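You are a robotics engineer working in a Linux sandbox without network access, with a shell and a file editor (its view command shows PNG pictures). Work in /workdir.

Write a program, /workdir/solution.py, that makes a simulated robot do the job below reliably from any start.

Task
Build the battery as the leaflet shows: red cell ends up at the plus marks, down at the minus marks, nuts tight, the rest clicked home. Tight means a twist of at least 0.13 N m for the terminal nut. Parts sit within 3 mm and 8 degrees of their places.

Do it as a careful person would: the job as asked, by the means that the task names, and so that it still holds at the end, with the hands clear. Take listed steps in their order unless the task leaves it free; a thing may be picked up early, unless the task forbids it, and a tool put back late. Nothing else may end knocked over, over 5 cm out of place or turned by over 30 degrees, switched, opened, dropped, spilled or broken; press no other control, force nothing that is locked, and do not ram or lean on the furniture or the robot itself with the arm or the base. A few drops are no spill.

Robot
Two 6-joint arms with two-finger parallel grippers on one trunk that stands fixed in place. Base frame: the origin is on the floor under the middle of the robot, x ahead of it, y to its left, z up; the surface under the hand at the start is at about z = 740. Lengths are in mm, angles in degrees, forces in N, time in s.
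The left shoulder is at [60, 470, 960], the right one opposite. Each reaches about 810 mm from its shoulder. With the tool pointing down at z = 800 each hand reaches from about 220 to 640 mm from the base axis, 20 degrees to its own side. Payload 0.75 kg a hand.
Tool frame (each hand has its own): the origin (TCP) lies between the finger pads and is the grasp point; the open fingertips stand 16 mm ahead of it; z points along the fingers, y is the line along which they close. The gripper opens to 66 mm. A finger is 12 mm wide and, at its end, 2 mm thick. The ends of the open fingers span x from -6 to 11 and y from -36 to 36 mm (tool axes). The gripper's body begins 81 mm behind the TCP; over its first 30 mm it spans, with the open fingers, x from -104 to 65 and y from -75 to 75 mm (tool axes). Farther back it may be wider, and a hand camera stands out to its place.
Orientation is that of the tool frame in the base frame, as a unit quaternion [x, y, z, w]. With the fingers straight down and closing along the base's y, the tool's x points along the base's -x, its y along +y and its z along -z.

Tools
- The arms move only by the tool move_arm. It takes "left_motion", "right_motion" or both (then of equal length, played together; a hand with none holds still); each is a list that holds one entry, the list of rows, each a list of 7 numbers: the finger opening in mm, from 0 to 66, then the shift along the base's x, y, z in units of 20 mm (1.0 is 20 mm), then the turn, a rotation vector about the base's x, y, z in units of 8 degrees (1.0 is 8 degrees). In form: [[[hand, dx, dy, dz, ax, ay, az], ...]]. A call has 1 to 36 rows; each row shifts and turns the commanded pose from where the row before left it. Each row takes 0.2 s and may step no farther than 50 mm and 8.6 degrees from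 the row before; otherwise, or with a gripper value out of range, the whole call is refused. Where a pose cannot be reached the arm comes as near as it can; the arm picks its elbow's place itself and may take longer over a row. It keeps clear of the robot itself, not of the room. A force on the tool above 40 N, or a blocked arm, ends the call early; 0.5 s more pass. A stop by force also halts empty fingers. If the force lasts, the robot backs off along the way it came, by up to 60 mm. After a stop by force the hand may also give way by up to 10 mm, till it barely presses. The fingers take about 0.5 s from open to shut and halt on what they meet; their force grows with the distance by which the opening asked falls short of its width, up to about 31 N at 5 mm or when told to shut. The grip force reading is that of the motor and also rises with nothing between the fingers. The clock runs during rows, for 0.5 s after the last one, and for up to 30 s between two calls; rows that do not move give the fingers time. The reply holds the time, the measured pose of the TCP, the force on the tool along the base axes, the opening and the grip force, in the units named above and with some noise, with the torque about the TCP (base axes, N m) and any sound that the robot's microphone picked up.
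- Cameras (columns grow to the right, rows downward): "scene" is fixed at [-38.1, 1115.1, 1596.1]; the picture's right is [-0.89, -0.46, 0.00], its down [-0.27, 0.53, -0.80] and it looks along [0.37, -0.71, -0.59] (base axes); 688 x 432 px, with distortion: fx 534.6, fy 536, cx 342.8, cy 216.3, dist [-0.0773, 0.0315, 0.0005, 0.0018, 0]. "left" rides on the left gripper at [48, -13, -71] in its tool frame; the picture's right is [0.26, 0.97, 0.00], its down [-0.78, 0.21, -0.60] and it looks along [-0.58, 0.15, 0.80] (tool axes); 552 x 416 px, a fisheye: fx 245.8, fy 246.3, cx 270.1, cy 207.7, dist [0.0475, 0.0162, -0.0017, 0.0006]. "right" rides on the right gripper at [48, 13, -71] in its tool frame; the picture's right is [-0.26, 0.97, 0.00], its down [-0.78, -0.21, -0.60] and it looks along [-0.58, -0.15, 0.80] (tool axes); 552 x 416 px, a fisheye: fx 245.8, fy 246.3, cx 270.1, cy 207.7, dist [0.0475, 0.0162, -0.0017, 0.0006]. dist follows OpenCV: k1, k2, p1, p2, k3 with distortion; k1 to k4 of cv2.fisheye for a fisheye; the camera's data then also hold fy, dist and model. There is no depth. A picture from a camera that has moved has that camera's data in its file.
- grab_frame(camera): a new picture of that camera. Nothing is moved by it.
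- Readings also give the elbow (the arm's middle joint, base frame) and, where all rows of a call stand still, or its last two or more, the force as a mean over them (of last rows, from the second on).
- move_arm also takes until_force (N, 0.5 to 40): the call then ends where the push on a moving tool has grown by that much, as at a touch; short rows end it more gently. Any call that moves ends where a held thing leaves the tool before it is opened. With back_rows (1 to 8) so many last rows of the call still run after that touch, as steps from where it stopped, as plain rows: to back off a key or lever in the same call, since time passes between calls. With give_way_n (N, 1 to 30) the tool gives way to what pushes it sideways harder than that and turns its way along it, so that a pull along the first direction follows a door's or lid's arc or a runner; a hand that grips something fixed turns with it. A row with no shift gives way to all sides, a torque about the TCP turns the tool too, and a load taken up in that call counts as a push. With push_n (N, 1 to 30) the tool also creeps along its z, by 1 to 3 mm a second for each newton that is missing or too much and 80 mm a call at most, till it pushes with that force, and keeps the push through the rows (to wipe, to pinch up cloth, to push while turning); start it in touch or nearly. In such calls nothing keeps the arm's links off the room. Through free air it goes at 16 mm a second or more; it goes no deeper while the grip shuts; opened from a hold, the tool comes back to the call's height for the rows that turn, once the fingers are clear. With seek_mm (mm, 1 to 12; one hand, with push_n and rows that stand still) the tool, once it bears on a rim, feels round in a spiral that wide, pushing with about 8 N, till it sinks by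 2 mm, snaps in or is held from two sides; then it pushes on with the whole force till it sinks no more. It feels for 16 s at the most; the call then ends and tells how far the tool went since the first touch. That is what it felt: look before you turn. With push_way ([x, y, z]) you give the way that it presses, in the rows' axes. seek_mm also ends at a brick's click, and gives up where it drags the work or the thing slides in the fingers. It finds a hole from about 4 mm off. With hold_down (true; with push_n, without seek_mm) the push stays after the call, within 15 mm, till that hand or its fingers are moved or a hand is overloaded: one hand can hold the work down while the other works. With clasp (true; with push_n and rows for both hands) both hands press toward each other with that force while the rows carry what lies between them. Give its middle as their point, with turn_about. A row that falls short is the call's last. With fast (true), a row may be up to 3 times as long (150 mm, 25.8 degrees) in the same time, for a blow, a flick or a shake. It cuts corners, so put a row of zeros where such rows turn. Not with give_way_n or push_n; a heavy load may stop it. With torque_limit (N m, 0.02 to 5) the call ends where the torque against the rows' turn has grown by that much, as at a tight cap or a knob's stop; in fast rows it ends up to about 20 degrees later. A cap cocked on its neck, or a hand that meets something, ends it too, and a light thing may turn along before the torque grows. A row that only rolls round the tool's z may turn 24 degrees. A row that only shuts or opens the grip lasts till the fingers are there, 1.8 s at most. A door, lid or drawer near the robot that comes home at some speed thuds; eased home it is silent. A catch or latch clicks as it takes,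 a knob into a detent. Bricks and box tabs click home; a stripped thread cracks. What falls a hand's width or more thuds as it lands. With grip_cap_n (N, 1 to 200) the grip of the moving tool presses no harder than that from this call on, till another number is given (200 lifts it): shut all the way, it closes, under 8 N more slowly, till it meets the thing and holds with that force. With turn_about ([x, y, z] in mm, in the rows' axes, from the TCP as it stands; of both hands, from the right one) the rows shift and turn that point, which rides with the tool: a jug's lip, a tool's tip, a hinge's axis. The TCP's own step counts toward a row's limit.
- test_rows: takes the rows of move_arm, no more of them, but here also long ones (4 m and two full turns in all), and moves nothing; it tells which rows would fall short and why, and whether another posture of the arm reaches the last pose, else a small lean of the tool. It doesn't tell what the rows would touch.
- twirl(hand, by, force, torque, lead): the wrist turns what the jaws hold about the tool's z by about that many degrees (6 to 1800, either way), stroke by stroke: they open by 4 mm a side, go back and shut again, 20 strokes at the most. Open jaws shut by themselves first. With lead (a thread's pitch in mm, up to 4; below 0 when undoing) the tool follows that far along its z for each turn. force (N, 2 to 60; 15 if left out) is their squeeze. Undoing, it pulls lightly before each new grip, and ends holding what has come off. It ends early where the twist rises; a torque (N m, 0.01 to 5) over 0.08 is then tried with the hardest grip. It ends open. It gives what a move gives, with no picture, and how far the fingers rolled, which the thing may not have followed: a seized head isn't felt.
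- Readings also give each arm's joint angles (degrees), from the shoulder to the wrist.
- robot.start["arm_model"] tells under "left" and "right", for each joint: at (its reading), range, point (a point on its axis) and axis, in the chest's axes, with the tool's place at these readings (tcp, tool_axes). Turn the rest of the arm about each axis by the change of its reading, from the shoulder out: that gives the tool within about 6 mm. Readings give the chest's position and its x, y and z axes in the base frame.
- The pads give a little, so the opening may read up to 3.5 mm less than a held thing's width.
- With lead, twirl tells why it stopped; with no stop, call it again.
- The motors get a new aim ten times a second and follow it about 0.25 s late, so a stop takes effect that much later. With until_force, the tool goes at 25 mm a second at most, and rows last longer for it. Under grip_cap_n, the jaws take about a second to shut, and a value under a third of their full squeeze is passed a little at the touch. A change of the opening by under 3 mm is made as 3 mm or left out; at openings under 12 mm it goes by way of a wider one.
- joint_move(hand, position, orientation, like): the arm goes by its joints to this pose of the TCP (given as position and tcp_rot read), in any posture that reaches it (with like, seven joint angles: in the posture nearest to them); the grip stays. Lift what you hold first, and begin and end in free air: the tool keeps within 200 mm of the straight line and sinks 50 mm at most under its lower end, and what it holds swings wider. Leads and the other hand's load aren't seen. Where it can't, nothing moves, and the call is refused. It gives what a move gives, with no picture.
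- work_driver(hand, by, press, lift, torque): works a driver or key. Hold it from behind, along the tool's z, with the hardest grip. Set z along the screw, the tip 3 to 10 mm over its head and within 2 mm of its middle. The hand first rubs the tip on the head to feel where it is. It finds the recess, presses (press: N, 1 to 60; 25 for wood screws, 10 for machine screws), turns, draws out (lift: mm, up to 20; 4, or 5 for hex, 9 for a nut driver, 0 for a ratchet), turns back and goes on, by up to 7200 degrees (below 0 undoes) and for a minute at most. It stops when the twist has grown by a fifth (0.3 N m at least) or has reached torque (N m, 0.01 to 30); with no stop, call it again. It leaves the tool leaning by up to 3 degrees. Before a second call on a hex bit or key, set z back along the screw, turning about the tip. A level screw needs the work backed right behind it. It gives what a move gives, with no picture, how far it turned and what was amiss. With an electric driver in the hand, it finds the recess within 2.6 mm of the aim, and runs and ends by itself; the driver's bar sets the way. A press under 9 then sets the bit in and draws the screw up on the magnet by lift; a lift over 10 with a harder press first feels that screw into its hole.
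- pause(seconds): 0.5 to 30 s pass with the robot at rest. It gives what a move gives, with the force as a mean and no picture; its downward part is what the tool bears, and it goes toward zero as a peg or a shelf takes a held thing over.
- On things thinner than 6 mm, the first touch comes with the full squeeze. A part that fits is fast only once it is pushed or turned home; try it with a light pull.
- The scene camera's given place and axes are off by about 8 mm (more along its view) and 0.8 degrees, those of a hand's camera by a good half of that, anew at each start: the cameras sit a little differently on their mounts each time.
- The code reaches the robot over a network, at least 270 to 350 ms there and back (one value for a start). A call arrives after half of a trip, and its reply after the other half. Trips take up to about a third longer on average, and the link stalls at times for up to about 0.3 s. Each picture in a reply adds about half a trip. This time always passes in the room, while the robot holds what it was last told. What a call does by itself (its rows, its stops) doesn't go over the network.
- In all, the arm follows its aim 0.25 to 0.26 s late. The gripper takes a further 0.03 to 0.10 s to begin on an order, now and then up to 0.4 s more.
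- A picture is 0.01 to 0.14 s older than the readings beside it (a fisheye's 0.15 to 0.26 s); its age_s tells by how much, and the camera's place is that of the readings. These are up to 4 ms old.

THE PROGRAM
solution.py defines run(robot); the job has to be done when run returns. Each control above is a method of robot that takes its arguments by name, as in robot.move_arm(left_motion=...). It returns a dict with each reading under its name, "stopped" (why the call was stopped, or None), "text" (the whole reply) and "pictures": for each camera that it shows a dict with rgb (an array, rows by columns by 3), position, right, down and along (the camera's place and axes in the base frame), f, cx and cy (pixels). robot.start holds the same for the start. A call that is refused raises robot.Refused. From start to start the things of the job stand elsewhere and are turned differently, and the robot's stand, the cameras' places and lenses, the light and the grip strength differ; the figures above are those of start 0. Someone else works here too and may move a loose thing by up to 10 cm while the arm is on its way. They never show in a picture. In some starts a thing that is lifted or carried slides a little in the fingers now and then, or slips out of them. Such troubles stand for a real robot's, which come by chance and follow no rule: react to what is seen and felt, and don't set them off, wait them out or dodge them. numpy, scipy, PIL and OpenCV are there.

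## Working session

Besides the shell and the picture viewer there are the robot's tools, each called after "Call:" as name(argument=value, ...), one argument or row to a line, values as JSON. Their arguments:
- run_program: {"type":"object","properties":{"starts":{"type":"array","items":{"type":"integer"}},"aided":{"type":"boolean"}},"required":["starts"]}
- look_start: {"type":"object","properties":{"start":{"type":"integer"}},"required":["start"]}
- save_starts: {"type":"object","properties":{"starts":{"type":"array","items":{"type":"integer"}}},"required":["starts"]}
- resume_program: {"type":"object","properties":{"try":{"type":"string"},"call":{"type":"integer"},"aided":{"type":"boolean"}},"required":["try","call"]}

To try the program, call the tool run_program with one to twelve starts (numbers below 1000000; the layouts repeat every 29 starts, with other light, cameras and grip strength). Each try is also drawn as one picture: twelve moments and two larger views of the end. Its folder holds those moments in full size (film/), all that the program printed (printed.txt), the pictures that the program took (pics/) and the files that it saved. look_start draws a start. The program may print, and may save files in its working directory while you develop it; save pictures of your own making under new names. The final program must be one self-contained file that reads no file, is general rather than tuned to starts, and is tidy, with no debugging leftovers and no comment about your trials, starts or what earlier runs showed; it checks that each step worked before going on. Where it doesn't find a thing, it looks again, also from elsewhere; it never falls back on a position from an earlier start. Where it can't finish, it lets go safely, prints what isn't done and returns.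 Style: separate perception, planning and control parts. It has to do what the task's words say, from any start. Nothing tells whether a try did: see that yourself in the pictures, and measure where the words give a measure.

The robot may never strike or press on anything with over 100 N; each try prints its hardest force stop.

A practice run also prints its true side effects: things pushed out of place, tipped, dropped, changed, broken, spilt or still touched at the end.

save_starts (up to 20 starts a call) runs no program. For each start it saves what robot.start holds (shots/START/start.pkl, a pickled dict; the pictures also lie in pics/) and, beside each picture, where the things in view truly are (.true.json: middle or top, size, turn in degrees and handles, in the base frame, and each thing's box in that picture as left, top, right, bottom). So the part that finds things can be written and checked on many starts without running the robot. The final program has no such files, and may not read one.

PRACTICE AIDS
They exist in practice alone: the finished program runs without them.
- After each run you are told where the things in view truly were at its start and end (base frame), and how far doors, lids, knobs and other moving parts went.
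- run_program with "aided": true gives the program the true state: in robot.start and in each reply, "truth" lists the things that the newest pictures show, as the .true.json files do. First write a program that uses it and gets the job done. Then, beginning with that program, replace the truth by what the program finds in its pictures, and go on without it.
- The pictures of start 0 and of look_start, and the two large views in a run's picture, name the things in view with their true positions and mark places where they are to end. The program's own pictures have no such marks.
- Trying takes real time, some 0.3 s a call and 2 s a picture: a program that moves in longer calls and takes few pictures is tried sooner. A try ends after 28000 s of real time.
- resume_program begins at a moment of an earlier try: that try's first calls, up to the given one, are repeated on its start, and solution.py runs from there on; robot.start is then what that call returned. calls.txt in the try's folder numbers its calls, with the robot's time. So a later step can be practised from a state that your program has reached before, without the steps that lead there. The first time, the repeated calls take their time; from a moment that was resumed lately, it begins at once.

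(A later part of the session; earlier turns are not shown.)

```bash
cd /workdir; cat src/30_parts.py src/40_calibration.py src/45_survey.py
```

```text
# ======================================================================================
# PERCEPTION 3: the parts' shapes. A part's frame lies in the middle of its underside as
# it is fitted; the housing's x points to the socket
# ======================================================================================

DECK = 39.7
ROWS = (-74.75, -49.0, -20.3, 5.4)
HOLES = [(x, y) for x in ROWS for y in (-12.85, 12.85)]
STUDS = (-61.85, -7.45)
STUD_TOP = 92.0
BLOCK_MIDDLE = sum(STUDS) / 2
FUSE_SLOT, BOARD_SLOT, SOCKET, SOCKET_TOP = 37.65, 58.45, 79.55, 50.9

HOUSING_SOLIDS = [Solid.box((-91, 91), (-27.5, 27.5), (0, DECK - 1)),
                  Solid.box((SOCKET - 4.4, SOCKET + 4.4), (-10, 10), (DECK, SOCKET_TOP)),
                  *(Solid.rod(x, 0, 4.5, (DECK, 66)) for x in STUDS),
                  *(Solid.rod(x, 0, 2.6, (66, STUD_TOP)) for x in STUDS)]
SPACER_LIPS = [Solid.box((end * 51.5, end * 53.5), (-25, 25), (7, 13)) for end in (-1, 1)]
DISC_SOLIDS = [Solid.rod(0, 0, 22.5, (0, 2)), Solid.rod(0, 0, 7.6, (2, 11))]
NUT_SOLIDS = [Solid.rod(0, 0, 9.5, (4, 14)), Solid.rod(0, 0, 6, (0, 4))]
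FUSE_SOLIDS = [Solid.box((-4.5, 4.5), (-14.5, 14.5), (0, 21.3)), Solid.box((-0.5, 0.5), (-12.5, 12.5), (-12.6, 0))]


def housing_shape(eye):
    edges = frame_edges((-91, 91), (-27.5, 27.5), DECK, "any", 5)
    for x, y in HOLES:
        edges += ring_edges(np.array([x, y, DECK - 0.8]), 10.97, "hole", 20)
    edges += frame_edges((FUSE_SLOT - 1.6, FUSE_SLOT + 1.6), (-12.95, 12.95), DECK - 0.8, "hole", 2.5)
    edges += frame_edges((BOARD_SLOT - 4.3, BOARD_SLOT + 4.3), (-16.4, 16.4), DECK - 0.8, "hole", 2.5)
    edges += box_edges(eye, (SOCKET - 4.4, SOCKET + 4.4), (-9.95, 9.95), (DECK, SOCKET_TOP), "amber", "bright")
    for x, y in itertools.product((-91, 91), (-27.5, 27.5)):
        edges += line_edges([x, y, 4], [x, y, DECK], [np.sign(x), np.sign(y), 0], "any", 5)
    return edges.unhidden(eye, HOUSING_SOLIDS)


def cell_shape(eye):
    edges = rod_sides(eye, 0, 0, 10.5, (1, 56), "teal", 3) + rod_sides(eye, 0, 0, 10.5, (59, 69.5), "red")
    edges += rod_rim(eye, 69.4 * EZ, 10.5, 1, "red") + rod_rim(eye, 0 * EZ, 10.5, -1, "teal")
    band = ring_edges(58.3 * EZ, 10.5, "red", 20)
    edges += Edges(band.points, band.along, -EZ, "red")[(unit(eye - band.points) * band.across).sum(1) > 0.12]
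    if unit(eye - 70 * EZ)[2] > 0.3:
        edges += ring_edges(70.2 * EZ, 4.1, "red", 12, inward=True)
    return edges


def spacer_shape(eye):
    edges = box_edges(eye, (-56, 56), (-27.5, 27.5), (0, 7), "yellow", spacing=4)
    for x, y in HOLES:
        edges += bore_edges(eye, x - BLOCK_MIDDLE, y, 11.1, (0, 7), "yellow", 14)
    return edges.unhidden(eye, SPACER_LIPS, 0.6)


def disc_shape(eye):
    edges = rod_edges(eye, 22.5, (0, 2), "orange", 36) + rod_edges(eye, 7.6, (2, 11), "dark", 20)
    return edges.unhidden(eye, DISC_SOLIDS)


def nut_shape(eye):
    edges = rod_edges(eye, 9.5, (4, 14), "yellow", 24, "bright")
    for z, up in ((14, 1), (0, -1)):
        if unit(eye - z * EZ)[2] * up > 0.3:
            edges += ring_edges(z * EZ, 2.55, "hole", 10)
    return edges


def cover_shape(eye):
    return box_edges(eye, (-56, 56), (-27.5, 27.5), (0, 30), "blue", spacing=3)


def fuse_shape(eye):
    edges = box_edges(eye, (-4.5, 4.5), (-14.4, 14.4), (0, 21.3), "orange", spacing=1.5)
    for ys in ((-12.5, -4.5), (4.5, 12.5)):
        blade = box_edges(eye, (-0.5, 0.5), ys, (-12.6, 0), "steel", spacing=1.5)
        edges += blade[blade.points[:, 2] < -1.5]
    return edges.unhidden(eye, FUSE_SOLIDS[:1])


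def board_shape(eye):
    edges = box_edges(eye, (-3.9, 3.9), (-16, 16), (0, 42), "green")
    if unit(eye - 42 * EZ)[2] > 0.3:
        for y in (-10.7, -3.6, 3.6, 10.7):
            edges += frame_edges((-1.9, 1.9), (y - 1.9, y + 1.9), 42.2, "white", 1.8)
    return edges


def cap_shape(eye):
    return box_edges(eye, (-7, 7), (-12.3, 12.3), (0, 15.8), "red", spacing=1.5)


Mark = collections.namedtuple("Mark", "colour least most height")
Pinch = collections.namedtuple("Pinch", "point axis width leans cost")
STEEP, ANY_LEAN = range(-60, 61, 10), range(-180, 180, 15)
UPRIGHT, UPSIDE_DOWN, ON_FACE, ON_EDGE = np.eye(3), turn(EX * 180), turn(EY * 90), turn(EX * 90)


class Kind:
    """A kind of part.

    marks are its blobs as seen from afar (areas in mm2). rests are the ways in which it may be
    found, the usual one first, each with the cost of putting it down that way. A pinch is a place
    where the fingers can take it, the axis along which they close and the angles by which the hand
    may lean about that axis.
    """

    def __init__(self, name, shape, solids, marks, rests, pinches, is_round=False, tilts=False):
        self.name, self.shape, self.solids, self.marks = name, shape, solids, marks
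        self.pinches, self.is_round, self.tilts = pinches, is_round, tilts
        self.corners = np.vstack([solid.corners for solid in solids])
        self.middle = (self.corners.min(0) + self.corners.max(0)) / 2
        self.radius = np.linalg.norm(self.corners - self.middle, axis=1).max()
        self.twins = [flat_pose((0, 0, 0), yaw) for yaw in range(0, 360, 15 if is_round else 180)]
        self.rests = [(pose([*(-rot @ self.middle)[:2], -(self.corners @ rot[2]).min()], rot), cost)
                      for rot, cost in rests]

    def bottom(self, frame):
        return carry(frame, self.corners)[:, 2].min()


def pinches_along(xs, z, leans):
    return [Pinch((x, 0, z), EY, 55, leans, abs(x) * 0.04) for x in xs]


HOUSING = Kind("housing", housing_shape, HOUSING_SOLIDS, [Mark("slate", 3000, 22000, 30)], [(UPRIGHT, 0)],
               pinches_along((-70, -45, -20, 0, 20, 45, 70), 18, STEEP))
HOUSING.twins = HOUSING.twins[:1]
CELL = Kind("cell", cell_shape, [Solid.rod(0, 0, 10.5, (0, 70))],
            [Mark("red", 200, 700, 70), Mark("teal", 600, 1700, 12)], [(UPRIGHT, 0), (UPSIDE_DOWN, 0), (ON_FACE, 20)],
            [Pinch((0, 0, 61), EY, 21, range(-90, 91, 15), 0), Pinch((0, 0, 9), EY, 21, range(90, 271, 15), 0)],
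            is_round=True)
SPACER = Kind("spacer", spacer_shape, [Solid.box((-56, 56), (-27.5, 27.5), (0, 7)), *SPACER_LIPS],
              [Mark("yellow", 1500, 7000, 12)], [(UPRIGHT, 0)], pinches_along((-40, -20, 0, 20, 40), 5, STEEP), tilts=True)
DISC = Kind("disc", disc_shape, DISC_SOLIDS, [Mark("orange", 750, 2000, 4)], [(UPRIGHT, 0)],
            [Pinch((0, 0, 8), EY, 15, STEEP, 0)], is_round=True, tilts=True)
NUT = Kind("nut", nut_shape, NUT_SOLIDS, [Mark("yellow", 170, 560, 12)], [(UPRIGHT, 0), (UPSIDE_DOWN, 6), (ON_FACE, 6)],
           [Pinch((0, 0, 9), EY, 19, ANY_LEAN, 0)], is_round=True)
COVER = Kind("cover", cover_shape, [Solid.box((-56, 56), (-27.5, 27.5), (0, 30))], [Mark("blue", 3500, 11000, 24)],
             [(UPRIGHT, 0)], pinches_along((-40, -20, 0, 20, 40), 16, STEEP))
FUSE = Kind("fuse", fuse_shape, FUSE_SOLIDS, [Mark("orange", 330, 900, 6)], [(ON_FACE, 0), (UPRIGHT, math.inf)],
            [Pinch((0, 0, 13), EY, 29, range(-140, 141, 10), 0), Pinch((0, 0, 15), EX, 9, STEEP, 0)])
BOARD = Kind("board", board_shape, [Solid.box((-3.9, 3.9), (-16, 16), (0, 42))], [Mark("green", 120, 1400, 32)],
             [(UPRIGHT, 20), (ON_FACE, 0)], [Pinch((0, 0, 35), EX, 7.8, STEEP, 0), Pinch((0, 0, 33), EY, 32, ANY_LEAN, 1)])
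CAP = Kind("cap", cap_shape, [Solid.box((-7, 7), (-12.3, 12.3), (0, 15.8))], [Mark("red", 200, 800, 11)], [(UPRIGHT, 0)],
           [Pinch((0, 0, 10), EY, 24.6, STEEP, 0), Pinch((0, 0, 10), EX, 14, STEEP, 0.5)])
LOOSE_KINDS = (CELL, SPACER, DISC, NUT, COVER, FUSE, BOARD, CAP)


class Seat:
    """A part's place in the housing.

    The part first meets the rest when it is travel above that place, is let go release above it
    and is pushed home with push newtons, by a hand that leans most_lean at the most.
    """

    def __init__(self, name, kind, at, travel, push, rot=UPRIGHT, release=0, most_lean=45):
        self.name, self.kind, self.pose = name, kind, pose(at, rot)
        self.travel, self.push, self.release, self.most_lean = travel, push, release, most_lean


SEATS = [
    *(Seat("plus cell", CELL, (x, y, 4), DECK - 4, 0, release=14) for x, y in HOLES if x in ROWS[0::2]),
    *(Seat("minus cell", CELL, (x, y, 74), DECK - 4, 0, UPSIDE_DOWN, 14) for x, y in HOLES if x in ROWS[1::2]),
    Seat("spacer", SPACER, (BLOCK_MIDDLE, 0, 66), STUD_TOP - 66, 20),
    *(Seat("disc", DISC, (x, 0, 74), STUD_TOP - 74, 10) for x in STUDS),
    *(Seat("nut", NUT, (x, 0, 85), STUD_TOP - 85, 0, most_lean=4) for x in STUDS),
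    Seat("cover", COVER, (BLOCK_MIDDLE, 0, 73), 26, 20),
    Seat("fuse", FUSE, (FUSE_SLOT, 0, DECK), 12.6, 20, most_lean=56),
    Seat("board", BOARD, (BOARD_SLOT, 0, 26), DECK - 26, 20),
    Seat("cap", CAP, (SOCKET, 0, DECK), SOCKET_TOP - DECK, 20),
]


# ======================================================================================
# PERCEPTION 4: the motors' offsets, found from sightings of the housing
# ======================================================================================

OFFSET_SPREAD = np.array([0.7, 0.7, 0.7, 2.5, 2.5, 2.5])
MODEL_SPREAD = np.array([0.8, 0.8, 0.8, 0.4, 0.4, 0.3])


class Calibration:
    """Kalman filter for both arms' joint offsets and for the housing's x, y and heading on the table."""

    def __init__(self):
        self.state = np.zeros(15)
        self.covariance = np.diag(np.r_[OFFSET_SPREAD, OFFSET_SPREAD, 0, 0, 0]**2)

    @staticmethod
    def part(side):
        return slice(0, 6) if side == "left" else slice(6, 12)

    def offsets(self, side):
        return self.state[self.part(side)].copy()

    def doubt(self, side):
        """Rough variances of the hand's place and turn."""
        variances = self.covariance.diagonal()[self.part(side)]
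        return np.array([60 * variances[1:3].sum(), variances[3:5].mean()])

    @property
    def housing(self):
        return flat_pose([*self.state[12:14], TABLE], self.state[14])

    def put_housing(self, frame, spread=100.0):
        self.state[12:] = [*frame[:2, 3], heading(frame[:3, 0])]
        self.covariance[12:], self.covariance[:, 12:] = 0, 0
        self.loosen(spread)

    def loosen(self, spread):
        self.covariance[12:, 12:] += np.eye(3) * spread**2

    def update(self, side, motors, seen, covariance):
        """Takes in the housing's pose in the tool frame, seen at these motor readings."""
        def miss(state):
            frame = inverse(flat_pose([*state[12:14], TABLE], state[14]))
            frame = frame @ forward(side, motors + state[self.part(side)]) @ seen
            return np.r_[frame[:3, 3], turn_vector(frame[:3, :3])]

        noise, state = 3 * covariance + np.diag(MODEL_SPREAD**2), self.state
        for _ in range(3):
            now = miss(state)
            slopes = np.column_stack([(miss(state + 0.01 * axis) - now) / 0.01 for axis in np.eye(15)])
            gain = self.covariance @ slopes.T @ np.linalg.inv(slopes @ self.covariance @ slopes.T + noise)
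            state = self.state - gain @ (now + slopes @ (self.state - state))
        self.state, self.covariance = state, self.covariance - gain @ slopes @ self.covariance


# ======================================================================================
# PERCEPTION 5: what lies where on the table, and where there is room
# ======================================================================================

TABLE_X, TABLE_Y = (185.0, 800.0), (-640.0, 680.0)
TALLEST = 105
# Nothing of a colour stands higher than this above the table
COLOUR_HEIGHTS = {"teal": 76, "red": 76, "green": 46, "yellow": 38, "blue": 33, "orange": 26, "white": 16, "mat": 0}
Blob = collections.namedtuple("Blob", "colour pixel size on_mat whole")


class Glance:
    """What is kept of a picture: its coloured blobs and, for each pixel, how high the thing there can be."""

    def __init__(self, view, known=()):
        masks = {colour: (likeness(view.hsv, colour) > 0.5).astype(np.uint8) for colour in [*COLOUR_HEIGHTS, "slate"]}
        heights = np.full(view.rgb.shape[:2], TALLEST, np.uint8)
        for colour, height in COLOUR_HEIGHTS.items():
            heights[masks[colour] > 0] = height
        self.heights = cv2.dilate(cv2.medianBlur(heights, 5), np.ones((3, 3), np.uint8))
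        hidden = cv2.morphologyEx((view.hsv[2] < 0.24).astype(np.uint8), cv2.MORPH_OPEN, np.ones((13, 13), np.uint8))
        self.blobs = [blob for colour, mask in masks.items() if colour not in ("white", "mat")
                      for blob in self.find_blobs(colour, mask, masks["mat"], hidden)]
        if self.blobs and known:
            floor = view.on_level([blob.pixel for blob in self.blobs], TABLE)
            behind = np.any([solid.hides(view.eye[:3, 3], floor, 4) for solid in known], 0)
            self.blobs = list(itertools.compress(self.blobs, ~behind))
        self.view = view.without_picture()

    @staticmethod
    def find_blobs(colour, mask, mat, hidden):
        if colour == "slate":
            mask = cv2.morphologyEx(mask, cv2.MORPH_OPEN, np.ones((2, 2), np.uint8))
        joined = cv2.morphologyEx(mask, cv2.MORPH_CLOSE, np.ones((5, 5) if colour == "slate" else (3, 3), np.uint8))
        count, labels, stats, middles = cv2.connectedComponentsWithStats(joined)
        for label in range(1, count):
            x, y, w, h, size = stats[label]
            if size >= 14:
                window = np.s_[max(y - 6, 0):y + h + 6, max(x - 6, 0):x + w + 6]
                blob = (labels[window] == label).astype(np.uint8)
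                rim = cv2.dilate(blob, np.ones((11, 11), np.uint8)) > blob
                cut = min(x, y) < 2 or x + w > mask.shape[1] - 2 or y + h > mask.shape[0] - 2
                yield Blob(colour, middles[label], size, mat[window][rim].mean() > 0.1,
                           not cut and hidden[window][rim].mean() < 0.06)

    def shows_free(self, points):
        pixels = self.view.project(points)
        columns, rows = np.clip(np.round(pixels).astype(int), 0, self.view.size - 1).T
        return self.view.inside(pixels) & (points[:, 2] - TABLE > self.heights[rows, columns])

    def spots(self, mark):
        """Each blob that suits a mark, with its place and the uncertainty of that."""
        for blob in self.blobs:
            if blob.colour == mark.colour:
                at = self.view.on_level([blob.pixel], TABLE + mark.height)[0]
                ray = at - self.view.eye[:3, 3]
                area = blob.size * (norm(ray) / self.view.focal[0])**2
                if (TABLE_X[0] < at[0] < TABLE_X[1] and TABLE_Y[0] < at[1] < TABLE_Y[1] and -ray[2] > 0.45 * norm(ray)
                        and mark.least * (1 if blob.whole else 0.4) < area < mark.most):
                    yield blob, at, (4 + 0.02 * norm(ray)**2 / -ray[2] + 0.1 * math.sqrt(area)) * (2 - blob.whole)


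class Table:
    """All glances at the table so far."""

    def __init__(self):
        self.glances = []

    def free(self, points):
        """Which points some picture shows to be in free air."""
        free = points[:, 2] - TABLE > TALLEST
        for glance in reversed(self.glances):
            if free.all():
                break
            free[~free] = glance.shows_free(points[~free])
        return free

    def candidates(self, kind):
        """Places where such a part seems to lie, with how well the pictures agree on each, best first."""
        found = []
        for rank, mark in enumerate(kind.marks):
            spots = sorted(((spread, index, blob, at) for index, glance in enumerate(self.glances)
                            for blob, at, spread in glance.spots(mark)), key=lambda spot: spot[0])
            while spots:
                near = [norm(at - spots[0][3]) < spots[0][0] + spread for spread, _, _, at in spots]
                group = list(itertools.compress(spots, near))
                spots = [spot for spot, taken in zip(spots, near) if not taken]
                at = np.average([spot[3] for spot in group], 0, [spot[0]**-2 for spot in group])
                seen = {spot[1] for spot in group}
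                against = [index for index, glance in enumerate(self.glances)
                           if index not in seen and glance.shows_free(at[None] - mark.height * 0.4 * EZ)[0]]
                votes = min(len(seen), 3) + any(spot[2].on_mat for spot in group) - 1.5 * rank
                found.append((votes - min(len(against), 3), at))
        return sorted(found, key=lambda candidate: -candidate[0])

    def forget(self, kind, at, radius):
        for glance, mark in itertools.product(self.glances, kind.marks):
            gone = [id(blob) for blob, place, spread in glance.spots(mark) if norm((place - at)[:2]) < radius + spread]
            glance.blobs = [blob for blob in glance.blobs if id(blob) not in gone]
```

```bash
cd /workdir; cat src/48_scene.py src/50_planning.py src/55_layout.py
```

```text
# ======================================================================================
# PERCEPTION 6: exact poses of parts on the table, in the hand and in the housing
# ======================================================================================

VIEW_SPREAD = np.diag([1.5, 1.5, 1.5, 0.7, 0.7, 0.7])**2


def merit(fit):
    return fit.support + 0.001 * min(fit.found, 100)


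def find_part(view, kind, spot, reach=16.0):
    """The best fit of a part around a spot of the table, however it rests."""
    step = 2.0 + kind.radius / 60
    shifts = grid(step, reach * EX, reach * EY)
    fits = []
    for rest, _ in kind.rests:
        period = 1 if kind.is_round and abs(rest[2, 2]) > 0.5 else 360
        period = 180 if period == 360 and len(kind.twins) == 2 and abs(rest[2, 2]) > 0.5 else period
        frames = [flat_pose([*spot[:2], TABLE + lift], yaw) @ rest for lift in ((0, 12) if kind.tilts else (0,))
                  for yaw in np.arange(0, period, min(12, 350 / kind.radius))]
        starts = [scan(view, kind.shape, frames, shifts)[1]]
        if kind.tilts:
            middle = carry(starts[0], kind.middle)
            frames = [turned_about(starts[0], turn(bearing(way) * tilt), middle)
                      for way in range(0, 360, 45) for tilt in (10, 20)]
            starts.append(scan(view, kind.shape, frames, grid(2, 4 * EX, 4 * EY, 4 * EZ))[1])
        for start in starts:
            tilt = 10 if kind.tilts else 2.5
            spread = spread_about(start, carry(start, kind.middle), (10, 10, 8), (tilt, tilt, 10))
            fits.append(fit_pose([(view, kind.shape)], start, spread, reaches=(8, 5, 3, 2)))
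    return max(fits, key=merit)


def refit(view, kind, fit):
    """Takes one more view of a part that is thought to lie still."""
    start = scan(view, kind.shape, [fit.pose], grid(1.5, 6 * EX, 6 * EY))[1]
    return fit_pose([(view, kind.shape)], start, fit.covariance + VIEW_SPREAD, fit.pose)


def levelled(kind, fit):
    """The pose set straight if the part seems to rest on a level surface, and on the table if near that."""
    frame, middle = fit.pose, carry(fit.pose, kind.middle)
    up = max((sign * axis for axis in frame[:3, :3].T for sign in (-1, 1)), key=lambda axis: axis[2])
    if kind.is_round and abs(frame[2, 2]) < 0.1:
        return turned_about(frame, turn_onto(frame[:3, 2], frame[:3, 2] * [1, 1, 0]), middle)
    return turned_about(frame, turn_onto(up, EZ), middle) if angle_between(up, EZ) < 5 else frame


def fit_in_hand(view, tool, load):
    """The pose of a held part in the tool's frame. Between the pads it can only slide and swing."""
    shape, expect = load.kind.shape, tool @ load.pose
    spread = spread_about(load.pose, TIP, (1.5, 0.3, 1.5), (1.2, 2.5, 0.8))
    fit = fit_pose([(view, shape)], expect, spread)
    if not fit.good(0.7):
        frames = [tool @ turned_about(load.pose, turn(EY * swing), TIP) for swing in range(-30, 31, 6)]
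        start = scan(view, shape, frames, grid(1.5, 10 * tool[:3, 0], 10 * tool[:3, 2]))[1]
        spread = spread_about(load.pose, TIP, (5, 0.4, 5), (4, 15, 1.5))
        fit = max(fit, fit_pose([(view, shape)], start, spread, expect), key=merit)
    fit.pose = inverse(tool) @ fit.pose
    return fit


class Scene:
    """What is known: the table, the motors' offsets, the housing's pose and the parts in it."""

    def __init__(self):
        self.table, self.calibration = Table(), Calibration()
        self.fitted, self.laid = [], []

    @property
    def housing(self):
        return self.calibration.housing

    def bodies(self):
        return [(HOUSING, pose())] + [(seat.kind, seat.pose) for seat in self.fitted]

    def assembly_solids(self):
        return [solid for kind, frame in self.bodies() for solid in placed(kind.solids, self.housing @ frame)]

    def laid_solids(self):
        return [solid for kind, frame in self.laid for solid in placed(kind.solids, frame)]

    def assembly_shape(self, eye):
        solids = [placed(kind.solids, frame) for kind, frame in self.bodies()]
        edges = Edges()
        for index, (kind, frame) in enumerate(self.bodies()):
            others = itertools.chain(*solids[:index], *solids[index + 1:])
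            edges += kind.shape(carry(inverse(frame), eye)).moved(frame).unhidden(eye, others, 0.7)
        return edges

    def fit_housing(self, view, reach=0.0, swing=0.0, others=()):
        """Fits the housing with the parts in it, within so many mm and degrees of where it was."""
        start = self.housing
        if reach:
            frames = [start @ flat_pose((0, 0, 0), yaw) for yaw in np.arange(-swing, swing + 1, 4)]
            start = scan(view, self.assembly_shape, frames, grid(2.5, reach * EX, reach * EY), others)[1]
        shift, spin = np.sqrt(self.calibration.doubt(view.side)) + [2.0, 0.7]
        spread = [shift + 3, shift + 3, shift, spin, spin, spin + 3]
        return fit_pose([(view, self.assembly_shape)], start, spread, reaches=(8, 5, 3, 2), others=others)


# ======================================================================================
# PLANNING 1: holds, stances and routes of the hands
# ======================================================================================

SAFE_HEIGHT = TALLEST + 12
MEETING_POINT = np.array([370.0, 0.0, 975.0])
PASS_COST, PUT_DOWN_COST = 5.0, 10.0
OTHER = {"left": "right", "right": "left"}

Hold = collections.namedtuple("Hold", "tool width cost")
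Stance = collections.namedtuple("Stance", "cost side hold tool opening")
Passing = collections.namedtuple("Passing", "cost frame hold")
NO_STANCE = Stance(math.inf, None, None, None, None)


def cheapest(options, default=NO_STANCE):
    return min(options, key=lambda option: option.cost, default=default)


def tips_at(point, rot):
    return pose(point - rot @ TIP, rot)


@functools.cache
def holds_of(kind):
    """The tool's poses in a part's frame from which it can take the part."""
    holds = []
    for pinch in kind.pinches:
        for lean, roll in itertools.product(pinch.leans, (0, 180) if len(kind.twins) == 1 else (0,)):
            rot = turn(pinch.axis * lean) @ turn_onto(EY, pinch.axis) @ DOWN @ turn(EZ * roll)
            tool = tips_at(pinch.point + rot[:, 2] * (4 - 2.5 * abs(math.sin(math.radians(2 * lean)))), rot)
            body = [solid.distance(carry(inverse(tool), kind.corners)).min() for solid in HAND_BODY]
            if min(body) > 6:
                holds.append(Hold(tool, pinch.width, pinch.cost))
    return holds


def strain(side, tool):
    """How awkward a pose is for an arm; infinite if it cannot take the pose and lift from it."""
    span = max(norm(wrist_of(side, tool) + lift * EZ) for lift in (0, 35))
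    if span > LONGEST_SPAN - 3:
        return math.inf
    q = joints_for(side, tool)
    if not within_limits(q + 4) or not within_limits(q - 4) or q[4] < 12 or span < 200:
        return math.inf
    return (0.05 * max(span - 540, 0) + 0.02 * max(300 - span, 0) + 0.1 * max(30 - q[4], 0)
            + 0.02 * max(abs(q[3]) - 60, 0) + 0.004 * abs(q[5]))


class Room:
    """Tells how crowded the hand would be: by known solids, and by what the pictures do not show to be free."""

    def __init__(self, table, solids, own=()):
        self.table, self.solids, self.own = table, list(solids), list(own)

    def blocked(self, points):
        unknown = np.flatnonzero(points[:, 2] < TABLE + TALLEST)
        unknown = unknown[distance_to(self.solids + self.own, points[unknown]) > 3]
        blocked = np.zeros(len(points), bool)
        blocked[unknown] = ~self.table.free(points[unknown] + 2 * EZ)
        return blocked

    def crowding(self, tools, opening):
        hand = hand_points(round(opening))
        points = np.concatenate([carry(tool, hand) for tool in tools])
        clearance = np.minimum(distance_to(self.solids, points), points[:, 2] - TABLE + 2).reshape(len(tools), -1)
        clearance = (clearance - 0.06 * (TIP[2] - hand[:, 2])).min(1)
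        cost = np.where(clearance < 0, math.inf, 0.7 * np.maximum(3 - clearance, 0))
        possible = np.repeat(clearance >= 0, len(hand))
        blocked = np.zeros(len(points))
        blocked[possible] = self.blocked(points[possible])
        return cost + 0.8 * blocked.reshape(len(tools), -1).sum(1)


def best_stance(side, hold, frames, room, spares):
    """The best way for an arm to have a hold on a part at one of these poses, its fingers open by a spare."""
    tools = [tool for tool in (frame @ hold.tool for frame in frames) if tool[2, 2] < -0.45 and abs(tool[2, 1]) < 0.45]
    costs = np.array([strain(side, tool) + 0.04 * angle_between(tool[:3, 2], -EZ) + hold.cost for tool in tools])
    tools, costs = list(itertools.compress(tools, costs < math.inf)), costs[costs < math.inf]
    options = []
    for rank, spare in enumerate(spares if tools else ()):
        opening = min(hold.width + spare, OPEN)
        totals = costs + room.crowding(tools, opening) + rank
        options.append(Stance(totals.min(), side, hold, tools[totals.argmin()], opening))
    return cheapest(options)


def twins_at(kind, frame):
    return [frame @ twin for twin in kind.twins]


def hands_clash(first, second):
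    """Whether two hands with these holds on one part come too near each other, open or shut."""
    for (one, other), spare in itertools.product(((first, second), (second, first)), (0, 12)):
        points = carry(inverse(other.tool) @ one.tool, hand_points(round(one.width + spare)))
        if (distance_to(finger_solids(other.width), points).min() < 1.5 or distance_to(HAND_BODY, points).min() < 15):
            return True
    return False


def best_meeting(side, kind, hold, other_hold):
    """The best pose in the air at which the other hand can take a part over, and its hold."""
    options = []
    for twin in kind.twins[::3] if kind.is_round else kind.twins:
        second = other_hold._replace(tool=twin @ other_hold.tool)
        ways = hold.tool[:3, 2], second.tool[:3, 2]
        if angle_between(*ways) < 115 or hands_clash(hold, second):
            continue
        middle = (hold.tool[:3, 3] + second.tool[:3, 3]) / 2
        for roll in range(0, 360, 30):
            rot = turn(EY * roll) @ turn_onto(ways[0] - ways[1], -SIGN[side] * EY)
            frame = pose(MEETING_POINT - rot @ middle, rot)
            cost = 0.02 * (180 - angle_between(*ways))
            for who, tool in ((side, frame @ hold.tool), (OTHER[side], frame @ second.tool)):
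                cost += strain(who, tool) + 3 * max(tool[2, 2], 0) + 0.02 * kind.radius * abs(tool[2, 0])
            options.append(Passing(cost, frame, second))
    return cheapest(options, Passing(math.inf, None, None))


class Ways:
    """The ways on to a seat from a hold: straight there, or through the other hand."""

    def __init__(self, seat, housing, room):
        self.seat, self.room = seat, room
        self.frames = twins_at(seat.kind, shifted(housing @ seat.pose, seat.release * EZ))
        self.ends = {side: sorted((self.direct(side, hold) for hold in holds_of(seat.kind)), key=lambda end: end.cost)
                     for side in SIDES}

    def direct(self, side, hold):
        lean = angle_between((self.frames[0] @ hold.tool)[:3, 2], -EZ)
        if lean > self.seat.most_lean:
            return NO_STANCE
        stance = best_stance(side, hold, self.frames, self.room, (6,))
        return stance._replace(cost=stance.cost + 0.04 * lean)

    def passing(self, side, hold):
        options = []
        for end in self.ends[OTHER[side]][:3]:
            if end.cost < math.inf:
                meeting = best_meeting(side, self.seat.kind, hold, end.hold)
                options.append(meeting._replace(cost=meeting.cost + end.cost + PASS_COST))
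        return cheapest(options, Passing(math.inf, None, None))

    def cost(self, side, hold):
        direct = self.direct(side, hold).cost
        if direct < PASS_COST:
            return direct
        return min(direct, self.passing(side, hold).cost, PUT_DOWN_COST + put_down_cost(self.seat.kind, hold))


def put_down_cost(kind, hold):
    """The cost of the best rest in which a hand with this hold can put a part on the table."""
    return min([cost for rest, cost in kind.rests for twin in kind.twins
                if (rest @ twin @ hold.tool)[2, 2] < -0.69 and abs((rest @ twin @ hold.tool)[2, 1]) < 0.1] + [math.inf])


def plan_pick(kind, frame, room, onward):
    """The best stance for taking a part; onward(side, hold) is the cost of what follows."""
    stances = [best_stance(side, hold, twins_at(kind, frame), room, (14, 9))
               for side in SIDES for hold in holds_of(kind)]
    best = NO_STANCE
    for stance in sorted(stances, key=lambda stance: stance.cost):
        if stance.cost < best.cost:
            best = cheapest([best, stance._replace(cost=stance.cost + onward(stance.side, stance.hold))])
    return best


def raised(side, tool, outline):
    """The pose lifted until the hand and its load clear everything on the table."""
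    return within_reach(side, shifted(tool, max(TABLE + SAFE_HEIGHT - carry(tool, outline)[:, 2].min(), 0) * EZ))


def plan_route(side, q, target, outline):
    """Joint angles up to the safe height, across and straight down to a pose."""
    start, path = forward(side, q), [q]
    if raised(side, start, outline)[2, 3] > start[2, 3] + 3:
        path += straight_path(side, q, raised(side, start, outline), 25)
    above = raised(side, target, outline)
    for q in joint_path(side, path[-1], joints_for(side, above)):
        path.append(joints_for(side, raised(side, forward(side, q), outline), q))
    if above[2, 3] > target[2, 3] + 0.5:
        path += straight_path(side, path[-1], target, 25)
    return path[1:]


def plan_view(side, mount, q, target, outline, before=(), distance=185.0):
    """A safe pose from which the hand's camera sees a point, unlike the camera's poses before."""
    options = []
    for lean, roll, slant in itertools.product((0, 15, 30, 45), range(0, 360, 45), (18, 28)):
        rot = turn(EZ * heading(target - SHOULDER[side])) @ turn(-EY * lean) @ DOWN @ turn(EZ * roll)
        ray = rot @ turn(-EY * slant) @ unit([0, 0.1 * SIGN[side], 1])
        if ray[2] > -0.5:
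            continue
        tool = pose(target - ray * distance - rot @ mount[:3, 3], rot)
        back = max(TABLE + SAFE_HEIGHT - carry(tool, outline)[:, 2].min(), 0) / -ray[2]
        tool = shifted(tool, -ray * back)
        cost = (0.3 * strain(side, tool) + 0.02 * back + 0.05 * max(angle_between(ray, -EZ) - 22, 0) + 0.01 * lean
                + 0.004 * np.abs(joints_for(side, tool) - q).max() + 0.02 * slant)
        for eye in before:
            cost += 0.1 * max(35 - angle_between(ray, target - eye[:3, 3]), 0)
            cost += 0.03 * max(70 - norm(gap(eye, tool @ mount)[1]), 0)
        options.append(Stance(cost, side, None, tool, OPEN))
    return cheapest(options)


# ======================================================================================
# PLANNING 2: where to build, and where to put a part down
# ======================================================================================

PLAN_STEP = 5.0
PLAN_ORIGIN = np.array([150.0, -600.0])
PLAN_SIZE = (100, 241)


def outline_of(kind, frame):
    """Points all over what a part covers of the table."""
    low, high = kind.corners.min(0), kind.corners.max(0)
    spans = [np.linspace(a, b, 2 + int(b - a) // 12) for a, b in zip(low, high)]
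    points = carry(frame, list(itertools.product(*spans)))
    return np.unique(np.round(points[:, :2]), axis=0)


class FloorPlan:
    """A map of the table with the distance from each place to what is not known to be free."""

    def __init__(self, room, ignore=(), avoid=()):
        cells = np.indices(PLAN_SIZE).reshape(2, -1).T * PLAN_STEP + PLAN_ORIGIN
        points = np.column_stack([cells, np.full(len(cells), TABLE + 3)])
        free = room.table.free(points) | (distance_to(room.own, points) < 12)
        for at, radius in ignore:
            free |= np.linalg.norm(cells - at[:2], axis=1) < radius
        free &= (distance_to(room.solids + list(avoid), points) > 0) & (cells[:, 0] > TABLE_X[0])
        free = cv2.morphologyEx(free.reshape(PLAN_SIZE).astype(np.uint8), cv2.MORPH_CLOSE, np.ones((2, 2), np.uint8))
        self.cells = cells
        self.distances = cv2.distanceTransform(np.pad(free, 1), cv2.DIST_L2, 5)[1:-1, 1:-1] * PLAN_STEP

    def clearance(self, points):
        index = np.clip(np.round((points[..., :2] - PLAN_ORIGIN) / PLAN_STEP).astype(int), 0, np.array(PLAN_SIZE) - 1)
        return self.distances[index[..., 0], index[..., 1]]


def footprint(frame, margin):
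    return Solid.box((-91 - margin, 91 + margin), (-27.5 - margin, 27.5 + margin), (-5, TALLEST)).moved(frame)


def reach_cost(frame, sides):
    """How hard the seats are to reach with the housing at a pose; sides tells which arm brings each kind."""
    cost = 0.0
    for seat in SEATS:
        at = carry(frame, seat.pose[:3, 3])
        distances = {side: norm((at - SHOULDER[side])[:2]) for side in SIDES}
        distance = max(distances.values()) if seat.kind not in sides else distances[sides[seat.kind]]
        cost += 0.01 * max(distance - 500, 0) + 0.06 * max(distance - 555, 0)
    return cost


def building_sites(plan, loose, sides):
    """Poses for the housing within reach of both arms, best first, with the loose parts that lie in the way."""
    sites = []
    for yaw in range(0, 360, 15):
        outline = outline_of(HOUSING, flat_pose((0, 0, 0), yaw))
        for x, y in itertools.product(range(230, 400, 10), range(-80, 81, 10)):
            clearance = plan.clearance(outline + [x, y]).min()
            if clearance < 10:
                continue
            frame = flat_pose((x, y, TABLE), yaw)
            gaps = [np.linalg.norm(outline + [x, y] - at[:2], axis=1).min() - kind.radius * 0.7 for kind, at in loose]
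            in_way = [part for part, room in zip(loose, gaps) if room < 25]
            cost = (reach_cost(frame, sides) + 0.06 * max(35 - clearance, 0) + 3 * len(in_way)
                    + 0.03 * sum(50 - room for room in gaps if 25 <= room < 50))
            sites.append((cost, frame, in_way))
    return sorted(sites, key=lambda site: site[0])


def plan_put_down(side, kind, hold, room, plan, sides=SIDES):
    """A stance for setting a held part on a free spot, within easy reach of these arms."""
    rests = [(rest @ twin, cost) for rest, cost in kind.rests for twin in kind.twins
             if (rest @ twin @ hold.tool)[2, 2] < -0.69 and abs((rest @ twin @ hold.tool)[2, 1]) < 0.1]
    if not rests:
        return NO_STANCE
    rest = min(rests, key=lambda option: option[1] + (option[0] @ hold.tool)[2, 2])[0]
    distances = np.max([np.linalg.norm(plan.cells - SHOULDER[who][:2], axis=1) for who in sides], 0)
    spare = plan.distances.ravel() - kind.radius
    costs = (0.01 * np.abs(distances - 420) + 0.1 * np.maximum(distances - 560, 0) + 0.1 * np.maximum(35 - spare, 0)
             + 0.05 * np.maximum(250 - plan.cells[:, 0], 0) + np.where(spare < 5, math.inf, 0))
    options = []
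    for _ in range(5):
        spot, cost = plan.cells[costs.argmin()], costs.min()
        frames = [flat_pose([*spot, TABLE], yaw) @ rest for yaw in range(0, 360, 15)]
        stance = best_stance(side, hold, frames, room, (10,))
        options.append(stance._replace(cost=stance.cost + cost))
        costs[np.linalg.norm(plan.cells - spot, axis=1) < 40] = math.inf
    return cheapest(options)
```

```bash
cd /workdir; cat src/60_arm_control.py src/70_skills.py
```

```text
# ======================================================================================
# CONTROL 1: the arms
# ======================================================================================

ROW_SHIFT, ROW_TURN, MOST_ROWS = 20.0, 8.0, 36
LIGHT_JOINTS = [0, 3, 4, 5]
JOINT_STIFFNESS = np.array([0.75, 4.6, 4.0, 1.4, 0.65, 0.18])  # N m a degree

Load = collections.namedtuple("Load", "kind pose width")


def give_of(side, q):
    """How far each joint's command lies from its reading at rest (sag), and the friction around that."""
    load = max(0.0, (norm(arm_frames(side, q)[1][3, :2] - SHOULDER[side][:2]) - 110) / 285)
    return np.array([0, -load, -0.38, 0, -0.1, 0]), np.array([0.24, 0.2 + 0.34 * load, 0.36, 0.12, 0.1, 0.16])


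def strain_for(side, q, force, point):
    """How far each joint's command must lie beyond the joint for a point of the tool to exert a force."""
    tool, points, axes = arm_frames(side, q)
    return np.cross(axes, carry(tool, point) - points) @ force / 1000 / JOINT_STIFFNESS


class Trouble(Exception):
    """A step did not work."""


class Arm:
    """One arm. Poses given to it and taken from it are true ones: the motors' offsets are allowed for.

    Each joint rests short of its command by its sag and, against the way it last went, by its friction.
    The commanded pose (aim) is adrift after a call that was stopped or that moved the hand by itself.
    """

    def __init__(self, rig, side):
        self.rig, self.side = rig, side
        self.mount, self.mat = nominal_mount(side), None
        self.offsets, self.bias, self.strain = np.zeros(6), np.zeros(6), np.zeros(6)
        self.opening, self.load, self.parked, self.adrift = OPEN, None, False, True
        self.read(rig.reply)
        self.aim = self.reading

    def read(self, reply):
        def value(name):
            return np.array(reply[f"{self.side}_{name}"], float)

        self.reading = pose(value("position"), Rotation.from_quat(value("tcp_rot")).as_matrix())
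        flip = -SIGN[self.side]
        self.told = value("joint angles")
        told = self.told[[0, 1, 3, 4, 5, 6]] * [flip, 1, 1, flip, 1, flip]
        solved = joints_for(self.side, self.reading, told)
        self.motors = told if np.abs(solved - told).max() > 1.5 else solved
        self.width = float(value("grip_width"))
        self.force = value("mean force" if f"{self.side}_mean force" in reply else "force")
        self.moment = value("moment")

    @property
    def joints(self):
        return self.motors + self.offsets

    @property
    def tool(self):
        return forward(self.side, self.joints)

    @property
    def outline(self):
        """Points of the hand and its load, in the tool's frame."""
        points = hand_points(round(self.width))
        return np.vstack([points, carry(self.load.pose, self.load.kind.corners)]) if self.load else points

    def load_solids(self):
        return placed(self.load.kind.solids, self.tool @ self.load.pose) if self.load else []

    def lead(self):
        """By how much each joint's command lies beyond its reading, less the sag and the strain."""
        commanded = joints_for(self.side, self.aim, self.motors)
        return commanded - self.motors - give_of(self.side, self.joints)[0] - self.bias - self.strain

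    def commands(self, path, exact, strain):
        """Commanded poses that make the joints follow a path in spite of sag and friction.

        The motors ignore a very short last step, so an exact path ends with a swing of the
        command that stays within the shoulder's friction.
        """
        last, aims = self.joints, []
        way = np.clip(self.lead() / give_of(self.side, last)[1], -1, 1)
        for q, extra in zip(path, np.linspace(self.strain, strain, len(path) + 1)[1:]):
            moving = np.abs(q - last) > 0.05
            way, last = np.where(moving, np.sign(q - last), way), np.where(moving, q, last)
            sag, friction = give_of(self.side, q)
            aims.append(q - self.offsets + sag + self.bias + way * friction + extra)
        if exact:
            aims.insert(-1, aims[-1] - np.eye(6)[1] * math.copysign(2 * friction[1], way[1]))
            aims.insert(-2, aims[-1])
        return [forward(self.side, q) for q in aims]

    def rows(self, poses, still):
        rows, last = [], self.aim
        for frame in poses:
            shift, spin = gap(last, frame)
            count = max(1, math.ceil(norm(shift) / 49), math.ceil(norm(spin) / 8.5))
            rows += [[self.opening, *(shift / count / ROW_SHIFT), *(spin / count / ROW_TURN)]] * count
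            last = frame
        rows += [[self.opening] + [0] * 6] * still
        return [[float(x) for x in row] for row in rows]

    def lose_aim(self):
        self.aim, self.strain, self.adrift = self.reading, np.zeros(6), True

    def send(self, poses, still=0, **options):
        """Plays the commanded poses; tells whether they all ran."""
        rows = self.rows(poses, still)
        calls = math.ceil(len(rows) / MOST_ROWS)
        for part in np.array_split(np.array(rows), calls):
            reply = self.rig.call("move_arm", **{f"{self.side}_motion": [part.tolist()]}, **options)
            if reply["stopped"] or "out of reach" in reply["text"]:
                self.lose_aim()
                return False
        self.aim = poses[-1] if poses else self.aim
        return True

    def follow(self, path, free=True, still=0, force=(0, 0, 0), point=TIP):
        """Goes along a joint path, by its end exerting a force. In free air it learns from where it comes to rest."""
        strain = strain_for(self.side, path[-1], np.array(force, float), point)
        aims = self.commands(path, free, strain)
        self.strain, self.parked = strain, False
        done = self.send(aims, still)
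        if done and free and not self.adrift:
            lead, friction = self.lead(), give_of(self.side, self.joints)[1]
            self.bias = np.clip(self.bias + lead - np.clip(lead, -friction, friction), -1, 1)
        return done

    def line_to(self, target, step=30.0):
        return straight_path(self.side, self.joints, target, step)

    def bear(self, force, point=TIP, rows=6):
        """Stays where it is and brings its downward push to so many newtons."""
        return self.follow([self.joints] * rows, False, 2, -force * EZ, point)

    def settle(self, target, within=0.7, point=TIP, way=-EZ, tries=3):
        """Goes straight to a pose in free air, and puts a point of the tool exactly on its line along way."""
        across = np.eye(3) - 0.8 * np.outer(way, way)
        for _ in range(tries):
            tool = self.tool
            off, spin = carry(target, point) - carry(tool, point), gap(tool, target)[1]
            if norm(across @ off) < within and norm(spin) < 0.3 + within:
                break
            if not self.follow(self.line_to(target, 20)):
                raise Trouble(f"the {self.side} hand was stopped")

    def grip(self, opening):
        self.opening = float(np.clip(opening, 0, OPEN))
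        self.send([], 1)
        return self.width

    def look(self, blinds=True):
        picture = self.rig.robot.grab_frame(camera=self.side)["pictures"][self.side]
        mat = mat_colour(picture["rgb"])
        if mat is not None:
            self.mat = mat if self.mat is None else 0.7 * self.mat + 0.3 * mat
        tool = self.tool
        return View(picture, tool @ self.mount, MAT_COLOUR if self.mat is None else self.mat,
                    placed(finger_solids(self.width), tool) if blinds else (), self.side, self.motors)

    def sync(self):
        """Makes the commanded pose a known one again; the hand must be in free air."""
        frame = within_reach(self.side, forward(self.side, self.motors + give_of(self.side, self.joints)[0]))
        self.rig.call("joint_move", hand=self.side, position=frame[:3, 3].tolist(),
                      orientation=Rotation.from_matrix(frame[:3, :3]).as_quat().tolist(), like=self.told.tolist())
        self.aim, self.adrift = frame, False

    def find_camera(self):
        shots = []
        for opening in (22, 45, OPEN):
            self.opening = opening
            self.send([], 3)
            shots.append((self.look(), self.width))
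        mount = find_mount(self.side, shots)
        if mount is not None:
            self.mount = mount
        return mount is not None


class Rig:
    """The robot with its two arms, its last reply and the number of clicks heard."""

    def __init__(self, robot):
        self.robot, self.reply, self.clicks = robot, robot.start, 0
        self.arms = {side: Arm(self, side) for side in SIDES}

    def call(self, name, **arguments):
        self.reply = getattr(self.robot, name)(**arguments)
        self.clicks += "click" in self.reply["text"]
        for arm in self.arms.values():
            arm.read(self.reply)
        return self.reply


# ======================================================================================
# CONTROL 2: going, looking, taking and putting down
# ======================================================================================

SURVEY = ((300, 470, 0), (300, 260, 0), (300, 40, 0), (520, 40, 25), (560, 250, 15), (560, 470, 10))
HOVER = 30.0


class Hands:
    """Both arms together with what is known of the scene."""

    def __init__(self, robot):
        self.rig, self.scene = Rig(robot), Scene()
        self.arms, self.housing_known = self.rig.arms, False

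    def known_solids(self):
        return (self.scene.assembly_solids() if self.housing_known else []) + self.scene.laid_solids()

    def room(self, own=()):
        return Room(self.scene.table, self.known_solids(), own)

    # ---- going

    def check_load(self, arm):
        if arm.load and arm.width < arm.load.width - 4:
            kind, arm.load = arm.load.kind, None
            raise Trouble(f"the {kind.name} slipped out of the {arm.side} hand")

    def move(self, arm, path, free=True):
        done = arm.follow(path, free)
        self.check_load(arm)
        if not done:
            raise Trouble(f"the {arm.side} hand was stopped")

    def rise(self, arm):
        """Goes straight up to the safe height, gently at first."""
        top = raised(arm.side, arm.tool, arm.outline)
        height = top[2, 3] - arm.tool[2, 3]
        if height > 4:
            path = arm.line_to(shifted(arm.tool, min(height, 35) * EZ), 12)
            self.move(arm, path if height < 35 else path[:-2] + straight_path(arm.side, path[-3], top, 30))
        if arm.adrift:
            arm.sync()

    def travel(self, arm, target, opening=None, alone=True):
        if alone:
            self.park(self.arms[OTHER[arm.side]])
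        self.rise(arm)
        if opening is not None:
            arm.opening = opening
        self.move(arm, plan_route(arm.side, arm.joints, target, arm.outline))

    def park(self, arm):
        if not arm.parked:
            self.travel(arm, pose([330, 400 * SIGN[arm.side], 975], DOWN), alone=False)
            arm.parked = True

    # ---- looking

    def look(self, arm):
        """A picture that is also kept for the map of the table."""
        view = arm.look()
        self.scene.table.glances.append(Glance(view, self.known_solids() + arm.load_solids()))
        return view

    def look_at(self, arm, target, before=(), distance=185.0):
        stance = plan_view(arm.side, arm.mount, arm.joints, target, arm.outline, before, distance)
        if stance.cost == math.inf:
            raise Trouble("a place is beyond the camera's reach")
        self.travel(arm, stance.tool, None if arm.load else OPEN)
        return self.look(arm)

    def nearest_arm(self, point):
        return min(self.arms.values(), key=lambda arm: norm(point - SHOULDER[arm.side]) + 25 * arm.parked)

    def survey(self, arm, twist=0):
        """Looks all over this arm's side of the table."""
        for x, y, lean in SURVEY:
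            at = np.array([x, y * SIGN[arm.side], 985.0])
            roll = wrap(twist + (150 * SIGN[arm.side] if x > 400 else 0), 330)
            rot = turn(EZ * heading(at - SHOULDER[arm.side])) @ turn(-EY * lean) @ DOWN @ turn(EZ * roll)
            self.travel(arm, pose(at, rot), None if arm.load else OPEN)
            self.look(arm)

    def learn_from(self, arm, fit):
        """Takes in a sighting of the housing; returns the housing's pose as this arm sees it now."""
        calibration, seen = self.scene.calibration, inverse(arm.tool) @ fit.pose
        off = offset_of(fit.pose, calibration.housing)
        if norm(off[:2]) > 2.5 + 2.5 * math.sqrt(calibration.doubt(arm.side)[0]):
            calibration.loosen(30)
        calibration.update(arm.side, arm.motors, seen, fit.covariance)
        trace("housing", arm.side, "%.2f" % fit.support, fit.found, off, "H", calibration.state[12:], "off", calibration.offsets(arm.side))
        for each in self.arms.values():
            each.offsets = calibration.offsets(each.side)
        for view in (glance.view for glance in self.scene.table.glances):
            view.eye = forward(view.side, view.motors + calibration.offsets(view.side)) @ self.arms[view.side].mount
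        return arm.tool @ seen

    def see_housing(self, arm, view):
        """The housing's pose in a view, searched for ever more widely; None if it does not show."""
        for reach, swing in ((0, 0), (30, 8), (110, 32)):
            fit = self.scene.fit_housing(view, reach, swing, arm.load_solids())
            if fit.good(0.5, 50):
                return self.learn_from(arm, fit)
            trace("no housing", reach, fit.support, fit.found)
        return None

    def calibrate(self, arm, count):
        """Looks at the housing from several sides; tells how often it showed."""
        eyes, seen = [], 0
        for _ in range(count):
            try:
                view = self.look_at(arm, carry(self.scene.housing, DECK * EZ), eyes, 200)
            except Trouble:
                break
            eyes.append(view.eye)
            seen += self.see_housing(arm, view) is not None
        return seen

    def locate(self, kind, spot):
        """A part near a spot, fitted in two close views; None if there is none."""
        arm = self.nearest_arm(spot)
        view = self.look_at(arm, np.array([*spot[:2], TABLE + kind.middle[2]]))
        fit = find_part(view, kind, spot)
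        trace_fit("look", kind, fit, view)
        if not fit.good(0.45):
            return None
        view = self.look_at(arm, carry(fit.pose, kind.middle), [view.eye])
        fit = max(refit(view, kind, fit), find_part(view, kind, carry(fit.pose, kind.middle), 6), key=lambda f: f.good())
        trace_fit("again", kind, fit, view)
        return fit if fit.good() else None

    def feel_load(self, arm, view):
        """Measures how the part lies in the hand."""
        fit = fit_in_hand(view, arm.tool, arm.load)
        trace_fit("held", arm.load.kind, fit, view, arm, offset_of(fit.pose, arm.load.pose))
        if fit.good(0.45):
            arm.load = arm.load._replace(pose=fit.pose)
        return fit.good(0.45)

    # ---- taking and putting down

    def close_on(self, arm, kind, frame, hold):
        """Shuts the fingers on a part, which they then centre and square between them."""
        width = arm.grip(0)
        trace("grip", width, hold.width, offset_of(arm.tool, frame @ hold.tool))
        if not hold.width - 4 < width < hold.width + 3:
            arm.grip(hold.width + 12)
            raise Trouble(f"the fingers missed the {kind.name}")
        off = offset_of(frame @ hold.tool, arm.tool) * [1, 0, 1, 0, 1, 0]
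        arm.load = Load(kind, nudge(off) @ inverse(hold.tool), width)

    def take(self, kind, fit, stance):
        """Takes a part from the table and lifts it."""
        arm, frame = self.arms[stance.side], levelled(kind, fit)
        hold = stance.hold._replace(tool=inverse(frame) @ stance.tool)
        self.travel(arm, shifted(stance.tool, HOVER * EZ), stance.opening)
        view = self.look(arm)
        fit = refit(view, kind, fit)
        trace_fit("hover", kind, fit, view)
        if not fit.good(0.5) or norm(carry(fit.pose, kind.middle) - carry(frame, kind.middle)) > 9:
            raise Trouble(f"the {kind.name} is no longer where it was")
        frame = levelled(kind, fit)
        target = frame @ hold.tool
        target[2, 3] += max(TABLE + 0.5 - carry(target, hand_points(0))[:, 2].min(), 0)
        arm.settle(shifted(target, 18 * EZ), 1.2)
        self.move(arm, arm.line_to(target, 10), False)
        if arm.tool[2, 3] > target[2, 3] + 4.5:
            raise Trouble(f"something is in the way at the {kind.name}")
        self.close_on(arm, kind, frame, hold)
        self.scene.table.forget(kind, carry(frame, kind.middle), 4)
        self.scene.laid = [(other, at) for other, at in self.scene.laid if norm(gap(at, frame)[0]) > 15]
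        self.rise(arm)
        if not self.feel_load(arm, self.look(arm)):
            trace("load not seen")

    def let_go(self, arm, opening):
        arm.grip(opening)
        arm.load = None

    def put_down(self, arm, tool):
        """Sets the load on the table, at this pose of the tool."""
        load = arm.load
        self.travel(arm, shifted(tool, 20 * EZ))
        frame = tool @ load.pose
        if self.feel_load(arm, arm.look()):
            tool = frame @ inverse(arm.load.pose)
        self.move(arm, arm.line_to(shifted(tool, -1.5 * EZ), 8), False)
        trace("put down", offset_of(arm.tool, tool))
        if arm.tool[2, 3] > tool[2, 3] + 4:
            raise Trouble(f"something lies under the {load.kind.name}")
        frame = arm.tool @ arm.load.pose
        arm.bear(0, rows=1)
        self.let_go(arm, load.width + 11)
        self.rise(arm)
        return frame

    def pass_over(self, giver, passing):
        """The other hand takes the load over in the air."""
        taker, kind, hold = self.arms[OTHER[giver.side]], giver.load.kind, passing.hold
        self.travel(giver, passing.frame @ inverse(giver.load.pose))
        self.feel_load(giver, giver.look())
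        frame = giver.tool @ giver.load.pose
        self.travel(taker, frame @ hold.tool @ pose(-70 * EZ), hold.width + 14, alone=False)
        for back in (40, 22):
            taker.settle(frame @ hold.tool @ pose(-back * EZ), 1.0, way=taker.tool[:3, 2])
            view = taker.look()
            view.blinds += placed(finger_solids(giver.width) + HAND_BODY, giver.tool)
            axes = taker.tool[:3, :3].T
            start = scan(view, kind.shape, [frame], grid(1.5, 8 * axes[0], 8 * axes[1]))[1]
            fit = fit_pose([(view, kind.shape)], start, [2.5, 2.5, 2.5, 1.2, 1.2, 1.2], frame)
            trace_fit("offered", kind, fit, view, None, offset_of(fit.pose, frame))
            frame = fit.pose if fit.good(0.4) else frame
        taker.settle(frame @ hold.tool @ pose(-18 * EZ), 1.0, way=taker.tool[:3, 2])
        self.move(taker, taker.line_to(frame @ hold.tool, 10), False)
        self.close_on(taker, kind, frame, hold)
        self.let_go(giver, giver.load.width + 14)
        self.move(giver, giver.line_to(giver.tool @ pose(-70 * EZ), 20))
        self.park(giver)
        self.feel_load(taker, taker.look())
```

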